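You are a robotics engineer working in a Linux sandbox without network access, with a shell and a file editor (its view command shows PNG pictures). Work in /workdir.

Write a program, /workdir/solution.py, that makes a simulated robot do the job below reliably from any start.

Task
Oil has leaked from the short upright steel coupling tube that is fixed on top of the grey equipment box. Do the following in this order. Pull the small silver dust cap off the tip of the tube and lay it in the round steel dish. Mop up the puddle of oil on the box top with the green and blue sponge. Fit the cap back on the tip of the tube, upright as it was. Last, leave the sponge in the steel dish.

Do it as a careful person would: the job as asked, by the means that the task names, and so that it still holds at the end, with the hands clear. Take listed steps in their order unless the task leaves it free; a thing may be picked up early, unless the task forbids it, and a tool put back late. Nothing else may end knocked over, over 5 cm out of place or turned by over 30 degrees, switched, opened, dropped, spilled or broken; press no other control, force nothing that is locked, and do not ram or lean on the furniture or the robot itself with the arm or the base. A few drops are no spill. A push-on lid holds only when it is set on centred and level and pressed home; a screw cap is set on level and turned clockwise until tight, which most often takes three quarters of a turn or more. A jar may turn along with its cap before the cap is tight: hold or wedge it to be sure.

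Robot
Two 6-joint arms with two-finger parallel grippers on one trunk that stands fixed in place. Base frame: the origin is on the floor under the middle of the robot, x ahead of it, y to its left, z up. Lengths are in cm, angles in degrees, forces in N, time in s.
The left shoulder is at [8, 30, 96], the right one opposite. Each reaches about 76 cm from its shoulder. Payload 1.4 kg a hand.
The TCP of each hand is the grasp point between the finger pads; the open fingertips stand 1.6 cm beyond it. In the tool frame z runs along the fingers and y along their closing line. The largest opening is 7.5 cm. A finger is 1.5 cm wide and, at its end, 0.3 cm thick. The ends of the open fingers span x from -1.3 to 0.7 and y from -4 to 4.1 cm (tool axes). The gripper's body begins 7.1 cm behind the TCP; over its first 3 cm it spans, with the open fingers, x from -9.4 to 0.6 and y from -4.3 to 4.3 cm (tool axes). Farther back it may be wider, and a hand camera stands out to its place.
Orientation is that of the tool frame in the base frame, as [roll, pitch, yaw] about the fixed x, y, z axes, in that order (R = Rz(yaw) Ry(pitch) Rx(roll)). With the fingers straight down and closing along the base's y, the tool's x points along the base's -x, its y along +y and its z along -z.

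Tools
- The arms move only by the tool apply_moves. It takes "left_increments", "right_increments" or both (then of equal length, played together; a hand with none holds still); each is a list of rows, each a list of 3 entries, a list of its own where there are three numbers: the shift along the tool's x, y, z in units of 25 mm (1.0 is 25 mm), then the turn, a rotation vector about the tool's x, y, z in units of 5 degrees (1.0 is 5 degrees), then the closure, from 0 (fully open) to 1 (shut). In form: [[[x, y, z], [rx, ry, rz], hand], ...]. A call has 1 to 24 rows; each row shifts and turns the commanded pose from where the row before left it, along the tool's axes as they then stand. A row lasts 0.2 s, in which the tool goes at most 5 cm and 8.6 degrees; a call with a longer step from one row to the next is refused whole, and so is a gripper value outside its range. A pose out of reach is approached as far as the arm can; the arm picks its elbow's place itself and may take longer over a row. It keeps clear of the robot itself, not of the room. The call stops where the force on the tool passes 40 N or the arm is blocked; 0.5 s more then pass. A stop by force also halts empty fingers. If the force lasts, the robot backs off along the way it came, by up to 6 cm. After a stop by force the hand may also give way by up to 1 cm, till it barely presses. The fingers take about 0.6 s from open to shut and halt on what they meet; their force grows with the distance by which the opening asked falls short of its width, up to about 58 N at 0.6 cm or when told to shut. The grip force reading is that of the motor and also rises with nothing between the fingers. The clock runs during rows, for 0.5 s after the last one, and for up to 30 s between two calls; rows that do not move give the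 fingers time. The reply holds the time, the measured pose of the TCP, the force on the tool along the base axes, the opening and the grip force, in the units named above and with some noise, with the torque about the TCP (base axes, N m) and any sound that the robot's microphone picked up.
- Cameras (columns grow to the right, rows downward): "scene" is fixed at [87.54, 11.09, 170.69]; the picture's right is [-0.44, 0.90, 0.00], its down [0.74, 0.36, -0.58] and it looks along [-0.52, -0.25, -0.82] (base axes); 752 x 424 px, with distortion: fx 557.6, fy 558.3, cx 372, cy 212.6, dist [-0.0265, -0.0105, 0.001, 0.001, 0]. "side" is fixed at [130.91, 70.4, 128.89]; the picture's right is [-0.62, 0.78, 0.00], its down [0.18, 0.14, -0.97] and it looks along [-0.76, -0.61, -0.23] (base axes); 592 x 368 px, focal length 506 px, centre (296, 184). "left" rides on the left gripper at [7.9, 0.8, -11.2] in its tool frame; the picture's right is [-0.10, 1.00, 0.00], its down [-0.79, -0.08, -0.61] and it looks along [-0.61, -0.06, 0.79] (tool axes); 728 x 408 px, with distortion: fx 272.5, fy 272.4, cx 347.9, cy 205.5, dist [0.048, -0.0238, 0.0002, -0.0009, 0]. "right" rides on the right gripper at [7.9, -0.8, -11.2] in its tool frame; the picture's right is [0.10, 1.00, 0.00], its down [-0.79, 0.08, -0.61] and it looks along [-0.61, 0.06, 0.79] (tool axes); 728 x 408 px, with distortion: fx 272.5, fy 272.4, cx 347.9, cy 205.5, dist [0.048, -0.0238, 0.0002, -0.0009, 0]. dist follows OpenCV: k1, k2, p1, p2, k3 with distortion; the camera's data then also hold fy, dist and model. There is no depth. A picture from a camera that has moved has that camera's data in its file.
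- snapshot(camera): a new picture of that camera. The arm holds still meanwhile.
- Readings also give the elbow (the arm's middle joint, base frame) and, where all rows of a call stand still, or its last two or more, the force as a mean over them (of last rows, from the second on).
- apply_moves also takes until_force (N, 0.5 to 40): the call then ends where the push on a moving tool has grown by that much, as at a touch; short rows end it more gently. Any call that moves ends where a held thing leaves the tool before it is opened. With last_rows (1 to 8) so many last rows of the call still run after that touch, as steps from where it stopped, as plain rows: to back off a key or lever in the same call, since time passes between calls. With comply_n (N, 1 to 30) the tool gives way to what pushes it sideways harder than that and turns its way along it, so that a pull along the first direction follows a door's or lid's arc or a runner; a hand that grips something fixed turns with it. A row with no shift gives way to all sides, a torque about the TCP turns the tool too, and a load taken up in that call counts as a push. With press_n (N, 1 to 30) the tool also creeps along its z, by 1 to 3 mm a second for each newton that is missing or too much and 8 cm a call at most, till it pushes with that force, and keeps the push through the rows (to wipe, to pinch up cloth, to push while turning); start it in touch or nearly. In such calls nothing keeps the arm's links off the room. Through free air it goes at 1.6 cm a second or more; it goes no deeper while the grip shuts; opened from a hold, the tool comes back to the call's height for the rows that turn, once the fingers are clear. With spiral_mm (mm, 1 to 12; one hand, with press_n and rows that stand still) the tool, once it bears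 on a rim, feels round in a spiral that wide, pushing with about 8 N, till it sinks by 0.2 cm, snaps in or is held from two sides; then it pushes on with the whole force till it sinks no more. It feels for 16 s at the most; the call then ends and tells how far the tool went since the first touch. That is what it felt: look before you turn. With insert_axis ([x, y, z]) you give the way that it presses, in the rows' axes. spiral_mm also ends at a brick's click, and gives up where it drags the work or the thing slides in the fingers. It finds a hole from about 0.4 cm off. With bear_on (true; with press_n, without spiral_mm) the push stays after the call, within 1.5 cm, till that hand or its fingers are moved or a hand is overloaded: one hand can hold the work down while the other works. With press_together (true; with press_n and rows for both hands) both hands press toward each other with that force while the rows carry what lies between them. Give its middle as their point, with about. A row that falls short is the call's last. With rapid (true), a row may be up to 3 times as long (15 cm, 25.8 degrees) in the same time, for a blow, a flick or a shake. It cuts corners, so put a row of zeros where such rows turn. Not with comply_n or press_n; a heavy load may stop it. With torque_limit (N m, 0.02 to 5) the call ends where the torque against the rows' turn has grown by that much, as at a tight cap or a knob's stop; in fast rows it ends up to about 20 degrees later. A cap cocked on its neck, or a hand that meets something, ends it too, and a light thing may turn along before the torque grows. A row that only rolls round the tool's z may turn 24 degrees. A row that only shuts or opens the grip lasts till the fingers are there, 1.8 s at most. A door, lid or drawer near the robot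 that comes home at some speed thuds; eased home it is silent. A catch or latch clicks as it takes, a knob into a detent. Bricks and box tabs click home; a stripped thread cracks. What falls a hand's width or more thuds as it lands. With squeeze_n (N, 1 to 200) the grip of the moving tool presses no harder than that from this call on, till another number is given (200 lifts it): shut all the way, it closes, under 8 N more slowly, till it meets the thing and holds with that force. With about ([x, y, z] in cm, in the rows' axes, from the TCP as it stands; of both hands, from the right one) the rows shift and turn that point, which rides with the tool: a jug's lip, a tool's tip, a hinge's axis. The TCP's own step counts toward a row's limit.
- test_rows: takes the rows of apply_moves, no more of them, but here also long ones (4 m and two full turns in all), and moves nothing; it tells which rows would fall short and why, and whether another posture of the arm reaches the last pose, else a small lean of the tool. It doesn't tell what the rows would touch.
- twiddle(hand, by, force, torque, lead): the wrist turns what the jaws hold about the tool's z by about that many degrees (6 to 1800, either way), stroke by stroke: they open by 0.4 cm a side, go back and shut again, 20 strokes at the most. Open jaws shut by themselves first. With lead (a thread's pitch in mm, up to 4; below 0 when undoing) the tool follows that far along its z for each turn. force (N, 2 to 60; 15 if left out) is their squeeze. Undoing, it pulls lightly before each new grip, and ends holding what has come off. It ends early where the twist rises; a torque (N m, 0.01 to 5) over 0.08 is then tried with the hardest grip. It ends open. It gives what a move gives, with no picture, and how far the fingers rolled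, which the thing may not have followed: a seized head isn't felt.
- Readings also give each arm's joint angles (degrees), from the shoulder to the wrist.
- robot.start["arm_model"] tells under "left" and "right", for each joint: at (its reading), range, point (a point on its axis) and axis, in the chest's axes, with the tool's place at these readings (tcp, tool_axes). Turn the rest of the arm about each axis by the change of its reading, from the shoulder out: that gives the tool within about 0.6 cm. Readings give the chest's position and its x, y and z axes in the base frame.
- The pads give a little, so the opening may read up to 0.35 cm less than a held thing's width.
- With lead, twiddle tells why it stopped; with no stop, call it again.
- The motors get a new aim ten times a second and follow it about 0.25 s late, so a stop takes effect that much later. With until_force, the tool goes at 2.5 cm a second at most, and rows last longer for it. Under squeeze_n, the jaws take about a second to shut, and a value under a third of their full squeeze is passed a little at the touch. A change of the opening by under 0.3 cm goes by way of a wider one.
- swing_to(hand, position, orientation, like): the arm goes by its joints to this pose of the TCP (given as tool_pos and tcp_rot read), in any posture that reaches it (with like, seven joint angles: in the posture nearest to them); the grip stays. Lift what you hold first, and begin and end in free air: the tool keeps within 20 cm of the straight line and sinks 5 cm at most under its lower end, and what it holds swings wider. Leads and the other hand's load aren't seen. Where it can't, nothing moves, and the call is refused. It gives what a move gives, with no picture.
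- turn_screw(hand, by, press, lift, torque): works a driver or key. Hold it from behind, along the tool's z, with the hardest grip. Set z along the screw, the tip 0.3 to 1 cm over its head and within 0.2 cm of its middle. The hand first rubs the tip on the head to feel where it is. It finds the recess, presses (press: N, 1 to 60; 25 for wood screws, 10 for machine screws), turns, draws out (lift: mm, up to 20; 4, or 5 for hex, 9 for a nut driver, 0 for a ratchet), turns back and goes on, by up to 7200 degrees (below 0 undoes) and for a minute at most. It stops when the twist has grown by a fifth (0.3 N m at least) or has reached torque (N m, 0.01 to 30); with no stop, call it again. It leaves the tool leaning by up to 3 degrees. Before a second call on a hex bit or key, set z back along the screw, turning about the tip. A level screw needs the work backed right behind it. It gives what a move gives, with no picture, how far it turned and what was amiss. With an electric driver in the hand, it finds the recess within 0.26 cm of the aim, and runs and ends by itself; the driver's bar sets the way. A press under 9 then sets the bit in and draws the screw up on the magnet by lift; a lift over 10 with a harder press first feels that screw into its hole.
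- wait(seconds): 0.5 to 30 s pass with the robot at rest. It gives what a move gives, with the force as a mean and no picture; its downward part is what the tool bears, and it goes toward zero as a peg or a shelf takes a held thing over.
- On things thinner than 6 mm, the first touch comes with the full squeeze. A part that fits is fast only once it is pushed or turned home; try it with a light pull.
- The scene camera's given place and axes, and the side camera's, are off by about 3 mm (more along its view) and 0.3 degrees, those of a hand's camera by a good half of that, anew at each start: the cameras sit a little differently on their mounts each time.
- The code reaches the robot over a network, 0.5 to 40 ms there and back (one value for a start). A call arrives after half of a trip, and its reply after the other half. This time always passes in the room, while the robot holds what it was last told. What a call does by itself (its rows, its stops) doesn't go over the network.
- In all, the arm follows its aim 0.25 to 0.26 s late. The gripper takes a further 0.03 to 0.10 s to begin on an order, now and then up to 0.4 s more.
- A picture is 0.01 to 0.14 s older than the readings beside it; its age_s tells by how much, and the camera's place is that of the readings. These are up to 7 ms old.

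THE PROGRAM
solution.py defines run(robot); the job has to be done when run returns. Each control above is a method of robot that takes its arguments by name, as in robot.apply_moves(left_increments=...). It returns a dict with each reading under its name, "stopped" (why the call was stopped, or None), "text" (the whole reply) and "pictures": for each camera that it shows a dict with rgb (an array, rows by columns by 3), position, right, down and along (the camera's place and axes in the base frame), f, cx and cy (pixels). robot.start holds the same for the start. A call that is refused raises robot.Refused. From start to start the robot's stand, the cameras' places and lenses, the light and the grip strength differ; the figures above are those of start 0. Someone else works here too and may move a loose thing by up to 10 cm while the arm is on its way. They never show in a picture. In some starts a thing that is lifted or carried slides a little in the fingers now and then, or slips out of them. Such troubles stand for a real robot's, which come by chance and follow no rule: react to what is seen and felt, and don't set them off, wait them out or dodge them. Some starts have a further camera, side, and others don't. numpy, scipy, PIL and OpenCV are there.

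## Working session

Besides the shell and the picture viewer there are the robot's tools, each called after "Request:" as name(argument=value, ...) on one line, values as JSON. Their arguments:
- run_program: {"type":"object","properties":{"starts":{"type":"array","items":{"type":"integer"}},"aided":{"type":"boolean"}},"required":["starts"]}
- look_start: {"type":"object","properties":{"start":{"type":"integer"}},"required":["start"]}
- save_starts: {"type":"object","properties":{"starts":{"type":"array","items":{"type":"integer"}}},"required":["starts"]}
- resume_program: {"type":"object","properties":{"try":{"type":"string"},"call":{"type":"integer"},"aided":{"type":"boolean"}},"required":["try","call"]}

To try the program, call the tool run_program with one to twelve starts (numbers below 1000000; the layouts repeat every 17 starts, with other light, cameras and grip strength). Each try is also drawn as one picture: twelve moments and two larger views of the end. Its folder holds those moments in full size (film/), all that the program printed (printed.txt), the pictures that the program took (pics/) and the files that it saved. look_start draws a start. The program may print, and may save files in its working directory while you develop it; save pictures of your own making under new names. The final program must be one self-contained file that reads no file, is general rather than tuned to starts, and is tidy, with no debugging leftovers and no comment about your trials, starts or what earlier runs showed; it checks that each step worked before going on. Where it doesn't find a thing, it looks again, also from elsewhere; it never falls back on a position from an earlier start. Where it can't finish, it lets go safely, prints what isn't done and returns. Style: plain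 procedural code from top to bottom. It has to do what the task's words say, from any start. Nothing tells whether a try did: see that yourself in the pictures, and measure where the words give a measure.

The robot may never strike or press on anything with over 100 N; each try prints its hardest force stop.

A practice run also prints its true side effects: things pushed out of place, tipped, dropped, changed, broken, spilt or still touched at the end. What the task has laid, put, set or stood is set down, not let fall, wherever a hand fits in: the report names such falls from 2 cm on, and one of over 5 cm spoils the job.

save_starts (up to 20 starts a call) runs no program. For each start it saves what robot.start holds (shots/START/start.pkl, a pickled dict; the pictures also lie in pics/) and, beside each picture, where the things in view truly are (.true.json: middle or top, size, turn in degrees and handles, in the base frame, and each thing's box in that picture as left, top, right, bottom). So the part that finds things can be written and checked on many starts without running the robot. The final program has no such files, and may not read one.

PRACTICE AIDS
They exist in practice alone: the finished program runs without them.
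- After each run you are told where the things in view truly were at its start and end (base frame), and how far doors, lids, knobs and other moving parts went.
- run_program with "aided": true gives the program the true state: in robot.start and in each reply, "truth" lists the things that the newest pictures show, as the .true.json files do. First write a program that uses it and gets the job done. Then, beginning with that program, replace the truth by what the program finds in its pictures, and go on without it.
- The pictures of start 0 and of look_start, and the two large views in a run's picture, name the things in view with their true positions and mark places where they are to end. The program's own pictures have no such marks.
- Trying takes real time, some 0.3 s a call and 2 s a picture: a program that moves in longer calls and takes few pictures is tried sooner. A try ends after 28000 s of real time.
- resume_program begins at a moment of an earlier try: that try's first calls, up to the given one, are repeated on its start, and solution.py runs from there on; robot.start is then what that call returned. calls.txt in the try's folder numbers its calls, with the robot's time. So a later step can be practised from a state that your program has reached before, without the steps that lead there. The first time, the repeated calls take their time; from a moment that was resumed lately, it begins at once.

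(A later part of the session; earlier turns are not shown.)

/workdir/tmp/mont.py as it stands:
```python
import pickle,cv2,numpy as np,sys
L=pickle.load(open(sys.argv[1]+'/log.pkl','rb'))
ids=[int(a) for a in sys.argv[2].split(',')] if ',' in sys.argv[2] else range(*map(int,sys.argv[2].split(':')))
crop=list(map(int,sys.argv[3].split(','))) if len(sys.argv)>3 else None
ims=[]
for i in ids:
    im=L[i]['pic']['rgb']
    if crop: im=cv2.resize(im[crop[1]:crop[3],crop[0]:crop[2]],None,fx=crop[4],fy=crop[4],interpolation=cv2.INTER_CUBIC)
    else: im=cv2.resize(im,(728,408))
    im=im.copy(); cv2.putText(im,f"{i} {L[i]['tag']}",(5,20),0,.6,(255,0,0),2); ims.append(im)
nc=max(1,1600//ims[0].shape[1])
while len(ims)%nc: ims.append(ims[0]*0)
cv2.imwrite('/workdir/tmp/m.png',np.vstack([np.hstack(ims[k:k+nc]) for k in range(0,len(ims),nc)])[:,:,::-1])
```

```bash
cd /workdir && cut -c1-200 runs/009_start0/trace.txt | sed 's/cap\[/c[/; s/sponge\[/s[/' | head -190
```

```text
      #1 t1.9 [39.88, -30.07, 88.58] [179.7, 0.6, -179.9] gap 7.52/0.1  c[60.0, -26.5, 90.9]/0 s[47.4, -10.0, 88.2]/None
      #2 t4.1 [39.88, -30.06, 88.58] [179.7, 0.6, -179.9] gap 7.52/0.1  c[60.0, -26.5, 90.9]/0 s[47.4, -10.0, 88.2]/None
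== survey
      #3 t7.0 [39.89, -30.05, 98.4] [179.7, 0.6, -179.9] gap 7.52/0.1  c[60.0, -26.5, 90.9]/0 s[47.4, -10.0, 88.2]/None
    move [ 39.88 -30.05  98.58]  err [ 0.01  0.   -0.18]
    shot 0 scene survey
    see_sponge [] -> ([ 47.58 -10.08  90.06], 0.02)
      #5 t10.9 [38.47, -14.53, 103.86] [-179.9, 29.7, -154.3] gap 7.52/0.1  c[60.0, -26.5, 90.9]/0 s[47.4, -10.0, 88.2]/None
    move [ 38.56 -14.4  103.86]  err [-0.09 -0.13  0.  ]
    shot 1 right survey
    see_sponge [] -> ([47.37 -9.51 90.54], 0.01)
      #7 t13.5 [42.88, -23.42, 103.64] [-176.8, 31.5, -168.1] gap 7.52/0.2  c[60.0, -26.5, 90.9]/0 s[47.4, -10.0, 88.2]/None
    move [ 42.88 -23.42 103.86]  err [ 0.    0.   -0.22]
    shot 2 right survey
    search ['CAPPED_TUBE'] -> ([ 60.18 -25.48  87.33], 0.49)
    search ['DISH'] -> ([48.14  5.3  87.28], 0.46)
    search ['CAPPED_TUBE'] -> ([ 60.11 -26.22  87.32], 0.50)
    search ['DISH'] -> ([48.34  4.75 87.26], 0.59)
    see_oil [] -> <(2724, 3)>
    camera_shift [ 0.15 -0.11 -0.13]
== pull_cap_off
      #9 t19.3 [56.18, -26.54, 99.21] [-176.3, 31.8, -174.3] gap 7.52/0.1  c[60.0, -26.5, 90.9]/0 s[47.4, -10.0, 88.2]/None
    move [ 56.12 -26.5   99.32]  err [ 0.06 -0.04 -0.11]
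    shot 3 right pull_cap_off
    search ['CAPPED_TUBE'] -> ([ 60.15 -26.44  87.18], 0.54)
      #11 t21.2 [56.2, -26.67, 99.25] [-176.3, 31.7, -174.5] gap 4.48/0.0  c[60.0, -26.5, 90.9]/0 s[47.4, -10.0, 88.2]/None
      #12 t24.1 [59.33, -26.48, 95.06] [-176.1, 31.5, -174.3] gap 4.48/0.2  c[60.0, -26.5, 90.9]/0 s[47.4, -10.0, 88.2]/None
    move [ 59.55 -26.48  95.13]  err [-0.22 -0.   -0.07]
      #13 t25.0 [59.65, -26.53, 95.28] [-176.3, 32.1, -174.4] gap 4.48/0.1  c[60.0, -26.5, 90.9]/0 s[47.4, -10.0, 88.2]/None
    nudge [0.17 0.   0.05]
    shot 4 right pull_cap_off
    refine ['CAPPED_TUBE'] -> ([ 59.88 -26.46  87.52], 0.54)
      #15 t27.0 [59.29, -26.58, 92.84] [-176.2, 31.9, -174.4] gap 4.48/0.1  c[60.0, -26.5, 90.9]/0 s[47.4, -10.0, 88.2]/None
    move [ 59.28 -26.5   92.97]  err [ 0.01 -0.08 -0.13]
    shot 5 right pull_cap_off
    refine ['CAPPED_TUBE'] -> ([ 60.16 -26.38  87.27], 0.47)
      #17 t28.1 [59.48, -26.39, 92.54] [-176.2, 32.4, -174.3] gap 4.48/0.0  c[60.0, -26.5, 90.9]/0 s[47.4, -10.0, 88.2]/None
    nudge [ 0.21  0.13 -0.09]
      #18 t29.0 [59.5, -26.54, 92.69] [-176.2, 32.4, -174.4] gap 4.48/0.0  c[60.0, -26.5, 90.9]/0 s[47.4, -10.0, 88.2]/None
    nudge [ 0.06 -0.02  0.15]
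      #19 t29.9 [59.69, -26.35, 92.8] [-176.4, 32.9, -174.2] gap 4.48/0.1  c[60.0, -26.5, 90.9]/0 s[47.4, -10.0, 88.2]/None
    nudge [0.05 0.1  0.03]
      #20 t30.8 [59.56, -26.46, 92.75] [-176.4, 32.6, -174.4] gap 4.48/0.1  c[60.0, -26.5, 90.9]/0 s[47.4, -10.0, 88.2]/None
    nudge [-0.11 -0.06 -0.06]
      #21 t32.5 [59.56, -26.45, 92.75] [-176.5, 32.6, -174.4] gap 2.15/38.5  c[60.0, -26.5, 90.9]/0 s[47.4, -10.0, 88.2]/None
    grasp [] -> True
    shot 6 right pull_cap_off
    refine ['COLLAR'] -> ([ 60.1  -26.37  87.21], 0.61)
      #23 t33.9 [59.62, -26.46, 92.84] [-176.5, 31.7, -174.4] gap 2.15/39.1  c[60.0, -26.5, 90.9]/0 s[47.4, -10.0, 88.2]/None
    move [ 59.56 -26.45  93.25] {'push': -3} err [ 0.06 -0.01 -0.41]
      #24 t35.4 [59.66, -26.46, 93.01] [-176.3, 31.9, -174.3] gap 2.15/38.7  c[60.0, -26.5, 90.9]/0 s[47.4, -10.0, 88.2]/None
    move [ 59.56 -26.45  93.25] {'push': -6} err [ 0.1  -0.01 -0.24]
      #25 t37.1 [61.64, -26.32, 98.24] [-176.1, 41.1, -174.2] gap 2.15/38.6 ['heard: pop'] c[62.3, -26.4, 96.3]/9 s[47.4, -10.0, 88.2]/None
    move [ 59.56 -26.45  93.25] {'push': -9} err [2.08 0.13 4.99]
      #26 t39.5 [59.57, -26.47, 95.35] [-176.3, 31.9, -174.2] gap 2.15/38.4  c[60.0, -26.6, 93.5]/0 s[47.4, -10.0, 88.2]/None
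    move [ 59.56 -26.45  95.44]  err [ 0.01 -0.02 -0.09]
    shot 7 right pull_cap_off
== lay_cap_in_dish
== find_dish
      #28 t44.9 [45.47, 1.56, 95.21] [-176.5, 31.6, -139.7] gap 2.15/38.8  c[45.8, 1.1, 93.3]/0 s[47.4, -10.0, 88.2]/None
      #29 t46.1 [45.25, 1.92, 95.22] [-176.4, 31.6, -139.3] gap 2.15/39.0  c[45.6, 1.5, 93.2]/0 s[47.4, -10.0, 88.2]/None
    move [45.25  2.22 95.44]  err [ 0.   -0.3  -0.22]
    shot 8 right find_dish<lay_cap_in_dish
    search ['DISH'] -> ([48.33  5.67 87.45], 0.44)
      #31 t48.7 [47.84, 5.21, 95.28] [-176.8, 32.2, -138.0] gap 2.15/38.7  c[48.3, 4.7, 93.2]/0 s[47.4, -10.0, 88.2]/None
    move [47.95  5.29 95.44]  err [-0.11 -0.08 -0.16]
    shot 9 right lay_cap_in_dish
      #33 t51.1 [47.92, 5.19, 91.87] [-176.7, 31.6, -138.1] gap 2.15/38.0  c[48.2, 4.7, 89.8]/0 s[47.4, -10.0, 88.2]/None
    move [47.95  5.29 91.99]  err [-0.03 -0.1  -0.12]
      #34 t52.6 [48.01, 5.29, 90.93] [-176.8, 32.0, -138.1] gap 2.15/39.0  c[48.4, 4.8, 88.9]/0 s[47.4, -10.0, 88.2]/None
    nudge [-0.   -0.   -1.28]
      #35 t53.7 [48.03, 5.26, 90.9] [-176.8, 32.3, -138.1] gap 2.15/38.5  c[48.4, 4.8, 88.9]/0 s[47.4, -10.0, 88.2]/None
    nudge [-0.  -0.  -0.5]
      #36 t54.8 [48.06, 5.23, 90.9] [-176.8, 32.3, -138.2] gap 2.15/39.1  c[48.4, 4.8, 88.9]/0 s[47.4, -10.0, 88.2]/None
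      #37 t56.1 [48.07, 5.23, 90.91] [-176.8, 32.3, -138.2] gap 4.44/0.1  c[48.4, 4.8, 88.8]/0 s[47.4, -10.0, 88.2]/None
      #38 t58.9 [48.16, 5.17, 95.4] [-176.8, 32.4, -138.2] gap 4.44/0.0  c[48.4, 4.8, 88.8]/0 s[47.4, -10.0, 88.2]/None
    move [48.07  5.23 95.44]  err [ 0.09 -0.06 -0.04]
    shot 10 right lay_cap_in_dish
    refine ['CAP'] -> ([48.51  5.39 88.76], 0.46)
== mop
== find_oil
      #40 t63.9 [48.24, -16.89, 98.24] [-177.0, 31.8, -160.9] gap 4.44/0.0  c[48.4, 4.8, 88.8]/0 s[47.4, -10.0, 88.2]/None
    move [ 48.23 -16.87  98.21]  err [ 0.01 -0.02  0.03]
    shot 11 right find_oil<mop
      #42 t65.7 [49.33, -21.78, 98.21] [-176.4, 32.1, -167.5] gap 4.44/0.1  c[48.4, 4.8, 88.8]/0 s[47.4, -10.0, 88.2]/None
    move [ 49.16 -21.78  98.21]  err [ 0.17 -0.   -0.  ]
    shot 12 right find_oil<mop
      #44 t67.4 [50.09, -26.71, 98.02] [-176.2, 31.7, -173.7] gap 4.44/0.0  c[48.4, 4.8, 88.8]/0 s[47.4, -10.0, 88.2]/None
    move [ 50.1  -26.69  98.21]  err [-0.01 -0.02 -0.19]
    shot 13 right find_oil<mop
    see_oil [] -> <(3852, 3)>
== pick_sponge_up
      #46 t68.8 [50.11, -26.8, 98.04] [-176.6, 31.8, -173.9] gap 7.47/0.0  c[48.4, 4.8, 88.8]/0 s[47.4, -10.0, 88.2]/None
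      #47 t72.3 [42.22, -12.25, 99.27] [-176.3, 32.5, -152.1] gap 7.47/0.1  c[48.4, 4.8, 88.8]/0 s[47.4, -10.0, 88.2]/None
    move [ 42.   -12.17  99.21]  err [ 0.22 -0.08  0.06]
    shot 14 right find_sponge<pick_sponge_up<mop
    see_sponge [] -> ([47.25 -9.65 90.6 ], 0.01)
      #49 t75.5 [46.9, -9.65, 94.5] [-176.5, 31.9, -177.4] gap 7.47/0.0  c[48.4, 4.8, 88.8]/0 s[47.4, -10.0, 88.2]/None
    move [46.85 -9.65 94.6 ]  err [ 0.05  0.   -0.1 ]
    shot 15 right pick_sponge_up<mop
    see_sponge [] -> ([47.19 -9.48 90.62], 0.02)
      #51 t76.8 [46.94, -9.5, 92.89] [-177.7, 32.8, -178.0] gap 7.47/0.1  c[48.4, 4.8, 88.8]/0 s[47.4, -10.0, 88.2]/None
    move [46.79 -9.49 92.92]  err [ 0.15 -0.01 -0.03]
    shot 16 right pick_sponge_up<mop
    see_sponge [] -> ([47.24 -9.51 90.6 ], 0.02)
      #53 t79.2 [46.78, -9.51, 90.06] [-178.5, 34.0, -178.4] gap 7.47/0.0  c[48.4, 4.8, 88.8]/0 s[47.4, -10.0, 88.2]/None
    nudge [-0.1  -0.01 -2.89]
      #54 t81.5 [46.78, -9.5, 90.06] [-178.5, 34.0, -178.4] gap 5.32/4.0  c[48.4, 4.8, 88.8]/0 s[47.4, -10.0, 88.2]/None
    grasp [] -> True
    shot 17 right pick_sponge_up<mop
== wipe
      #56 t83.1 [46.85, -9.54, 91.34] [-178.2, 33.6, -178.3] gap 5.32/4.0  c[48.4, 4.8, 88.8]/0 s[47.4, -10.0, 89.3]/None
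    move [46.78 -9.5  91.56]  err [ 0.07 -0.04 -0.22]
      #57 t86.1 [46.12, -19.26, 91.43] [-177.9, 32.7, -168.2] gap 5.32/3.2  c[48.4, 4.8, 88.8]/0 s[46.6, -19.2, 89.6]/None
    move [ 46.   -19.3   91.38]  err [0.12 0.04 0.05]
      #58 t88.2 [46.05, -19.23, 90.0] [-177.9, 32.8, -167.8] gap 5.33/3.5  c[48.4, 4.8, 88.8]/0 s[46.5, -19.3, 88.3]/None
    move [ 46.   -19.3   89.88]  err [0.05 0.07 0.12]
      #59 t89.5 [45.95, -19.29, 89.77] [-177.9, 32.6, -167.9] gap 5.33/3.6  c[48.4, 4.8, 88.8]/0 s[46.5, -19.3, 88.2]/None
    move [ 46.   -19.3   89.88] {'push': 3} err [-0.05  0.01 -0.11]
      #60 t94.2 [54.87, -17.56, 89.54] [-177.8, 31.0, -168.0] gap 5.33/4.2  c[48.4, 4.8, 88.8]/0 s[55.2, -17.6, 88.2]/None
    move [ 55.79 -17.41  89.88] {'push': 3} err [-0.92 -0.15 -0.34]
      #61 t96.0 [55.4, -18.2, 89.63] [-179.1, 31.4, -167.6] gap 5.33/3.5  c[48.4, 4.8, 88.8]/0 s[55.8, -18.0, 88.2]/None
    move [ 56.09 -18.97  89.88] {'push': 3} err [-0.69  0.77 -0.25]
      #62 t100.5 [46.55, -20.68, 89.79] [-178.1, 32.8, -167.9] gap 5.33/4.0  c[48.4, 4.8, 88.8]/0 s[47.1, -20.7, 88.2]/None
    move [ 46.3  -20.85  89.88] {'push': 3} err [ 0.25  0.17 -0.09]
      #63 t102.2 [46.47, -21.72, 89.73] [-179.1, 32.8, -167.9] gap 5.33/3.6  c[48.4, 4.8, 88.8]/0 s[47.0, -21.4, 88.2]/None
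    move [ 46.6  -22.41  89.88] {'push': 3} err [-0.13  0.69 -0.15]
      #64 t106.9 [55.27, -20.26, 89.47] [-178.3, 30.8, -168.0] gap 5.33/3.9  c[48.4, 4.8, 88.8]/0 s[55.6, -20.4, 88.2]/None
    move [ 56.19 -20.17  89.88] {'push': 3} err [-0.92 -0.09 -0.41]
      #65 t108.2 [55.15, -20.25, 89.64] [-178.0, 31.6, -167.9] gap 5.33/3.8  c[48.4, 4.8, 88.8]/0 s[55.6, -20.4, 88.2]/None
    move [ 55.45 -20.26  89.88] {'push': 3} err [-0.3   0.01 -0.24]
      #66 t112.6 [47.1, -23.73, 89.77] [-178.2, 32.8, -168.1] gap 5.33/4.0  c[48.4, 4.8, 88.8]/0 s[47.7, -23.6, 88.2]/None
    move [ 46.9  -23.96  89.88] {'push': 3} err [ 0.2   0.23 -0.11]
      #67 t114.3 [47.07, -24.95, 89.69] [-179.0, 32.7, -168.0] gap 5.33/3.7  c[48.4, 4.8, 88.8]/0 s[47.6, -24.6, 88.2]/None
    move [ 47.2  -25.52  89.88] {'push': 3} err [-0.13  0.57 -0.19]
      #68 t118.4 [53.33, -21.2, 89.53] [-177.2, 30.7, -168.2] gap 5.33/3.6  c[48.4, 4.8, 88.8]/0 s[53.7, -21.6, 88.2]/None
    move [ 54.1  -20.58  89.88] {'push': 3} err [-0.77 -0.62 -0.35]
      #69 t119.5 [53.4, -21.33, 89.8] [-177.0, 30.9, -168.3] gap 5.33/3.5  c[48.4, 4.8, 88.8]/0 s[53.8, -21.5, 88.2]/None
    shot 18 right wipe<mop
      #71 t121.7 [53.31, -21.47, 91.27] [-176.6, 31.7, -167.5] gap 5.33/3.8  c[48.4, 4.8, 88.8]/0 s[53.8, -21.6, 89.4]/None
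    move [ 53.4  -21.33  91.38]  err [-0.09 -0.14 -0.11]
== put_sponge
      #72 t124.8 [46.67, -9.57, 91.51] [-176.5, 31.8, -176.9] gap 5.33/3.8  c[48.4, 4.8, 88.8]/0 s[47.2, -10.1, 89.5]/None
    move [46.77 -9.51 91.57]  err [-0.1  -0.06 -0.06]
    shot 19 right put_sponge<mop
      #74 t126.0 [46.68, -9.57, 91.0] [-177.4, 32.6, -177.7] gap 5.33/4.0  c[48.4, 4.8, 88.8]/0 s[47.2, -10.0, 89.0]/None
    move [46.77 -9.51 91.07]  err [-0.09 -0.06 -0.07]
      #75 t127.5 [46.9, -9.42, 89.98] [-178.3, 33.9, -178.2] gap 5.34/3.4  c[48.4, 4.8, 88.8]/0 s[47.5, -9.9, 88.2]/None
    nudge [-0.   -0.   -1.33]
      #76 t128.6 [46.96, -9.39, 89.83] [-178.8, 34.7, -178.5] gap 5.34/4.3  c[48.4, 4.8, 88.8]/0 s[47.5, -9.9, 88.2]/None
    nudge [-0.  -0.  -0.5]
      #77 t129.7 [46.97, -9.45, 89.9] [-178.7, 34.6, -178.5] gap 5.34/3.9  c[48.4, 4.8, 88.8]/0 s[47.5, -9.9, 88.2]/None
      #78 t131.1 [46.96, -9.44, 89.9] [-178.7, 34.6, -178.5] gap 7.48/0.0  c[48.4, 4.8, 88.8]/0 s[47.5, -9.9, 88.2]/None
      #79 t134.6 [46.95, -9.46, 96.35] [-178.4, 34.2, -178.3] gap 7.48/0.1  c[48.4, 4.8, 88.8]/0 s[47.5, -9.9, 88.2]/None
    move [46.96 -9.44 96.44]  err [-0.01 -0.02 -0.09]
== find_oil
      #80 t137.7 [48.27, -16.92, 98.28] [-177.6, 32.7, -161.8] gap 7.48/0.1  c[48.4, 4.8, 88.8]/0 s[47.5, -9.9, 88.2]/None
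    move [ 48.23 -16.87  98.21]  err [ 0.04 -0.05  0.07]
    shot 20 right find_oil<mop
      #82 t139.5 [49.13, -21.81, 98.13] [-176.4, 31.9, -167.2] gap 7.48/0.1  c[48.4, 4.8, 88.8]/0 s[47.5, -9.9, 88.2]/None
    move [ 49.16 -21.78  98.21]  err [-0.03 -0.03 -0.08]
    shot 21 right find_oil<mop
      #84 t141.2 [50.08, -26.68, 98.14] [-176.4, 31.5, -173.9] gap 7.48/0.1  c[48.4, 4.8, 88.8]/0 s[47.5, -9.9, 88.2]/None
    move [ 50.1  -26.69  98.21]  err [-0.02  0.01 -0.07]
    shot 22 right find_oil<mop
    see_oil [] -> []
== pick_cap_up
      #86 t143.2 [50.09, -26.69, 98.13] [-176.4, 31.5, -173.9] gap 4.5/0.0  c[48.4, 4.8, 88.8]/0 s[47.5, -9.9, 88.2]/None
== find_dish
      #87 t148.6 [45.32, 3.02, 98.25] [-176.5, 31.9, -138.2] gap 4.5/0.0  c[48.4, 4.8, 88.8]/0 s[47.5, -9.9, 88.2]/None
      #88 t149.3 [45.32, 3.03, 98.27] [-176.5, 32.0, -138.2] gap 4.5/0.0  c[48.4, 4.8, 88.8]/0 s[47.5, -9.9, 88.2]/None
    move [45.27  3.09 98.21]  err [ 0.05 -0.06  0.06]
    shot 23 right find_dish<pick_cap_up
    search ['DISH'] -> ([48.34  5.71 87.52], 0.56)
    search ['CAP'] -> ([48.3   5.47 88.76], 0.45)
      #90 t152.3 [47.98, 5.19, 97.92] [-176.9, 32.2, -138.5] gap 4.5/0.2  c[48.4, 4.8, 88.8]/0 s[47.5, -9.9, 88.2]/None
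    move [47.98  5.22 97.81]  err [ 0.   -0.03  0.11]
    shot 24 right pick_cap_up
    refine ['CAP'] -> ([48.61  5.54 88.76], 0.59)
      #92 t155.0 [47.98, 5.16, 93.71] [-177.0, 31.6, -138.5] gap 4.5/0.1  c[48.4, 4.8, 88.8]/0 s[47.5, -9.9, 88.2]/None
    move [47.98  5.22 93.81]  err [ 0.   -0.06 -0.1 ]
    shot 25 right pick_cap_up
    refine ['CAP'] -> ([48.72  5.65 88.76], 0.45)
      #94 t157.2 [48.04, 5.22, 90.94] [-177.0, 31.9, -138.5] gap 4.5/0.0  c[48.4, 4.8, 88.8]/0 s[47.5, -9.9, 88.2]/None
    move [47.98  5.22 90.81]  err [ 0.06 -0.    0.13]
      #95 t158.1 [47.88, 5.25, 90.46] [-176.9, 31.7, -138.4] gap 4.5/0.1  c[48.4, 4.8, 88.8]/0 s[47.5, -9.9, 88.2]/None
    nudge [-0.05  0.   -0.1 ]
      #96 t159.0 [47.96, 5.13, 90.75] [-176.9, 31.6, -138.5] gap 4.5/0.1  c[48.4, 4.8, 88.8]/0 s[47.5, -9.9, 88.2]/None
    nudge [ 0.08 -0.02  0.28]
    shot 26 right pick_cap_up
```

View /workdir/runs/009_start0/film.png

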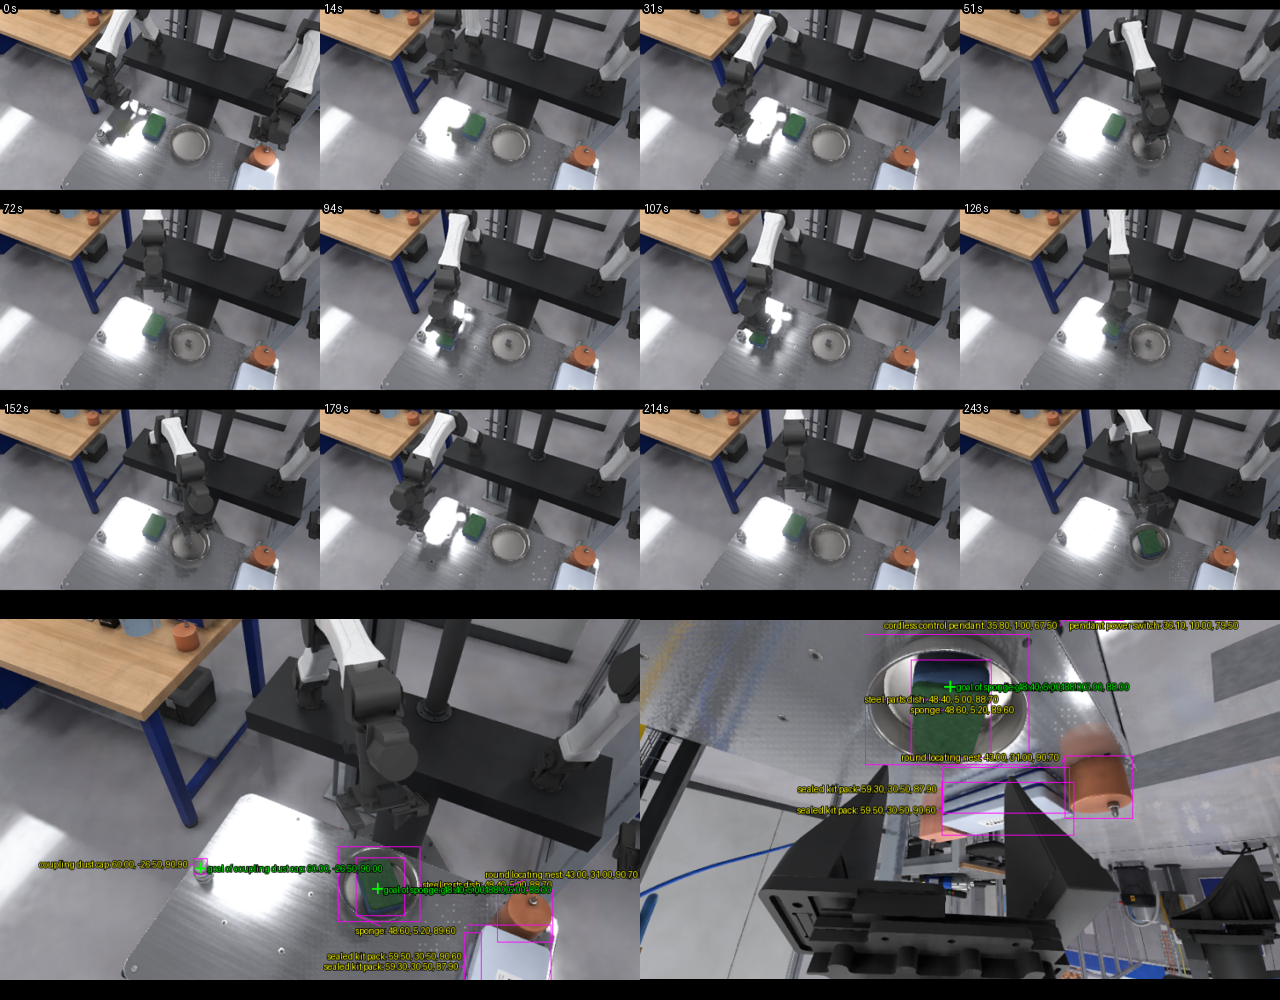

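```bash
cd /workdir && cut -c1-200 runs/009_start0/trace.txt | sed 's/cap\[/c[/; s/ sponge\[.*//' | tail -n +191 | head -90
```

```text
    refine ['CAP'] -> ([48.7   5.63 88.76], 0.52)
      #98 t161.0 [47.98, 5.12, 90.78] [-176.9, 31.7, -138.5] gap 2.15/34.1  c[48.3, 4.9, 88.9]/0
    grasp [] -> True
      #99 t163.7 [47.91, 5.09, 95.27] [-176.9, 31.4, -138.5] gap 2.15/34.0  c[48.3, 4.9, 93.4]/0
    move [47.98  5.12 95.44]  err [-0.07 -0.03 -0.17]
    shot 27 right pick_cap_up
    refine ['HELD_CAP'] -> ([48.5   5.5  93.34], 0.34)
== fit_cap
      #101 t169.1 [58.98, -25.57, 95.37] [-176.6, 31.9, -173.1] gap 2.15/34.7  c[59.5, -25.6, 93.7]/1
      #102 t170.4 [59.18, -26.37, 95.33] [-176.7, 31.7, -174.1] gap 2.15/34.3  c[59.7, -26.3, 93.7]/1
    move [ 59.43 -26.49  95.44]  err [-0.25  0.12 -0.11]
    shot 28 right fit_cap
    refine ['BARE_TUBE'] -> ([ 60.1  -26.47  87.19], 0.67)
    refine ['HELD_CAP'] -> ([ 59.9  -26.28  93.4 ], 0.44)
      #104 t171.8 [59.52, -26.62, 95.04] [-176.7, 32.3, -174.5] gap 2.15/34.4  c[60.0, -26.6, 93.4]/1
    nudge [ 0.16 -0.15 -0.89]
      #105 t172.9 [59.35, -26.46, 93.88] [-176.8, 31.7, -174.5] gap 2.15/34.1  c[59.9, -26.6, 92.2]/1
    nudge [-0.12  0.05 -0.66]
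      #106 t173.9 [59.41, -26.65, 94.3] [-176.7, 31.9, -174.5] gap 2.15/34.4  c[59.9, -26.6, 92.7]/1
    nudge [ 0.02 -0.08  0.27]
      #107 t174.8 [59.44, -26.49, 94.26] [-176.7, 32.0, -174.4] gap 2.15/34.3  c[60.0, -26.6, 92.6]/1
    nudge [-0.03  0.07 -0.06]
      #108 t175.7 [59.19, -26.63, 94.14] [-176.6, 31.3, -174.6] gap 2.15/33.8  c[59.7, -26.7, 92.5]/0
    nudge [-0.05 -0.05 -0.03]
      #109 t176.6 [59.51, -26.51, 94.27] [-176.8, 32.1, -174.5] gap 2.15/33.6  c[60.0, -26.6, 92.6]/1
    nudge [0.15 0.06 0.06]
      #110 t177.5 [59.27, -26.59, 94.11] [-176.8, 31.5, -174.6] gap 2.15/34.0  c[59.8, -26.6, 92.5]/0
    nudge [-0.11 -0.04 -0.04]
      #111 t178.4 [59.56, -26.53, 94.31] [-176.8, 32.2, -174.5] gap 2.15/34.1  c[60.1, -26.6, 92.7]/1
    nudge [0.08 0.03 0.09]
    shot 29 right fit_cap
    refine ['BARE_TUBE'] -> ([ 60.09 -26.35  87.2 ], 0.67)
    refine ['HELD_CAP'] -> ([ 60.3  -26.47  92.39], 0.54)
      #113 t179.4 [59.36, -26.41, 94.24] [-176.8, 31.7, -174.4] gap 2.15/34.4  c[59.9, -26.6, 92.6]/1
    nudge [-0.17  0.1  -0.07]
    shot 30 right fit_cap
    refine ['BARE_TUBE'] -> ([ 60.08 -26.24  87.21], 0.66)
    refine ['HELD_CAP'] -> ([ 60.09 -26.36  92.32], 0.45)
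      #115 t180.4 [59.35, -26.41, 94.23] [-176.9, 31.7, -174.4] gap 2.15/34.6  c[59.9, -26.6, 92.6]/1
    nudge [-0.01  0.09 -0.01]
      #116 t181.4 [59.35, -26.37, 94.23] [-176.9, 31.7, -174.4] gap 2.15/34.2  c[59.9, -26.6, 92.6]/1
    nudge [0.   0.09 0.  ]
      #117 t182.3 [59.34, -26.31, 94.22] [-176.9, 31.7, -174.4] gap 2.15/33.9  c[59.9, -26.6, 92.6]/1
    nudge [0.   0.06 0.  ]
    shot 31 right fit_cap
    refine ['BARE_TUBE'] -> ([ 60.06 -26.18  87.2 ], 0.67)
    refine ['HELD_CAP'] -> ([ 60.05 -26.17  92.3 ], 0.50)
      #119 t185.1 [59.46, -26.29, 92.68] [-176.9, 32.0, -174.4] gap 2.15/34.5  c[60.0, -26.5, 91.0]/1
    nudge [-0.  -0.  -1.9]
    shot 32 right fit_cap
      #121 t186.4 [59.42, -26.25, 92.59] [-176.6, 32.0, -174.2] gap 2.15/33.9  c[60.0, -26.5, 91.0]/1
    move [ 59.46 -26.29  92.58] {'push': 3} err [-0.04  0.04  0.01]
      #122 t188.0 [59.4, -26.26, 92.46] [-176.6, 31.9, -174.3] gap 2.15/34.6  c[60.0, -26.5, 91.0]/1
    move [ 59.46 -26.29  92.58] {'push': 6} err [-0.06  0.03 -0.12]
      #123 t189.7 [59.36, -26.26, 92.39] [-176.6, 31.6, -174.3] gap 2.15/33.9  c[60.0, -26.5, 91.0]/1
    move [ 59.46 -26.29  92.58] {'push': 9} err [-0.1   0.03 -0.19]
      #124 t191.6 [59.24, -26.3, 92.17] [-176.7, 31.5, -174.4] gap 2.15/34.6 ['heard: snap'] c[60.0, -26.5, 90.9]/0
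    move [ 59.46 -26.29  92.58] {'push': 12} err [-0.22 -0.01 -0.41]
      #125 t193.7 [59.17, -26.22, 92.07] [-176.7, 31.0, -174.3] gap 2.15/33.8  c[60.0, -26.5, 90.9]/0
    move [ 59.46 -26.29  92.58] {'push': 15} err [-0.29  0.07 -0.51]
      #126 t195.2 [59.45, -26.34, 92.6] [-176.4, 32.0, -174.4] gap 2.15/34.1  c[60.0, -26.5, 90.9]/0
    move [ 59.46 -26.29  92.68]  err [-0.01 -0.05 -0.08]
      #127 t196.6 [59.47, -26.34, 92.71] [-176.3, 32.2, -174.2] gap 2.15/34.5  c[60.0, -26.5, 90.9]/0
    move [ 59.46 -26.29  92.68] {'push': -3} err [ 0.01 -0.05  0.03]
      #128 t197.7 [59.43, -26.33, 92.57] [-176.5, 32.0, -174.3] gap 2.15/34.4  c[60.0, -26.5, 90.9]/0
      #129 t199.0 [59.45, -26.36, 92.86] [-176.5, 32.0, -174.3] gap 4.47/0.1  c[60.0, -26.5, 90.9]/0
      #130 t201.3 [59.43, -26.38, 96.46] [-176.6, 32.2, -174.4] gap 4.47/0.1  c[60.0, -26.5, 90.9]/0
    move [ 59.45 -26.36  96.44]  err [-0.02 -0.02  0.02]
    shot 33 right fit_cap
    refine ['CAPPED_TUBE'] -> ([ 60.17 -26.33  87.13], 0.57)
== leave_sponge_in_dish
== find_dish
      #132 t206.8 [45.59, 2.6, 98.15] [-176.4, 32.1, -139.0] gap 4.47/0.0  c[60.0, -26.5, 90.9]/0
      #133 t207.9 [45.33, 3.1, 98.17] [-176.3, 32.0, -138.4] gap 4.47/0.0  c[60.0, -26.5, 90.9]/0
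    move [45.28  3.13 98.21]  err [ 0.05 -0.03 -0.04]
    shot 34 right find_dish<leave_sponge_in_dish
    search ['DISH'] -> ([48.34  5.72 87.5 ], 0.53)
== pick_sponge_up
      #135 t209.5 [45.33, 3.1, 98.17] [-176.4, 32.0, -138.3] gap 7.46/0.1  c[60.0, -26.5, 90.9]/0
      #136 t213.8 [41.93, -12.04, 99.42] [-176.6, 32.1, -151.7] gap 7.46/0.1  c[60.0, -26.5, 90.9]/0
    move [ 41.87 -12.18  99.21]  err [0.06 0.14 0.21]
    shot 35 right find_sponge<pick_sponge_up<leave_sponge_in_dish
    see_sponge [] -> ([47.42 -9.77 90.58], 0.01)
      #138 t217.0 [46.97, -9.8, 94.56] [-176.6, 32.0, -177.8] gap 7.46/0.1  c[60.0, -26.5, 90.9]/0
    move [47.02 -9.77 94.58]  err [-0.05 -0.03 -0.02]
    shot 36 right pick_sponge_up<leave_sponge_in_dish
    see_sponge [] -> ([47.31 -9.37 90.6 ], 0.02)
      #140 t218.4 [46.9, -9.41, 93.06] [-177.6, 32.6, -177.6] gap 7.46/0.0  c[60.0, -26.5, 90.9]/0
    move [46.91 -9.38 92.9 ]  err [-0.01 -0.03  0.16]
    shot 37 right pick_sponge_up<leave_sponge_in_dish
```

```bash
cd /workdir && python tmp/mont.py runs/009_start0 10,23,24,25,26,27,28,29,30,31,32,33 240,30,460,230,2; cat runs/009_start0/printed.txt
```

```text
calls 155 t 242.5 cpu 6 sounds [(25, 'pop'), (124, 'snap')] stops []
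```

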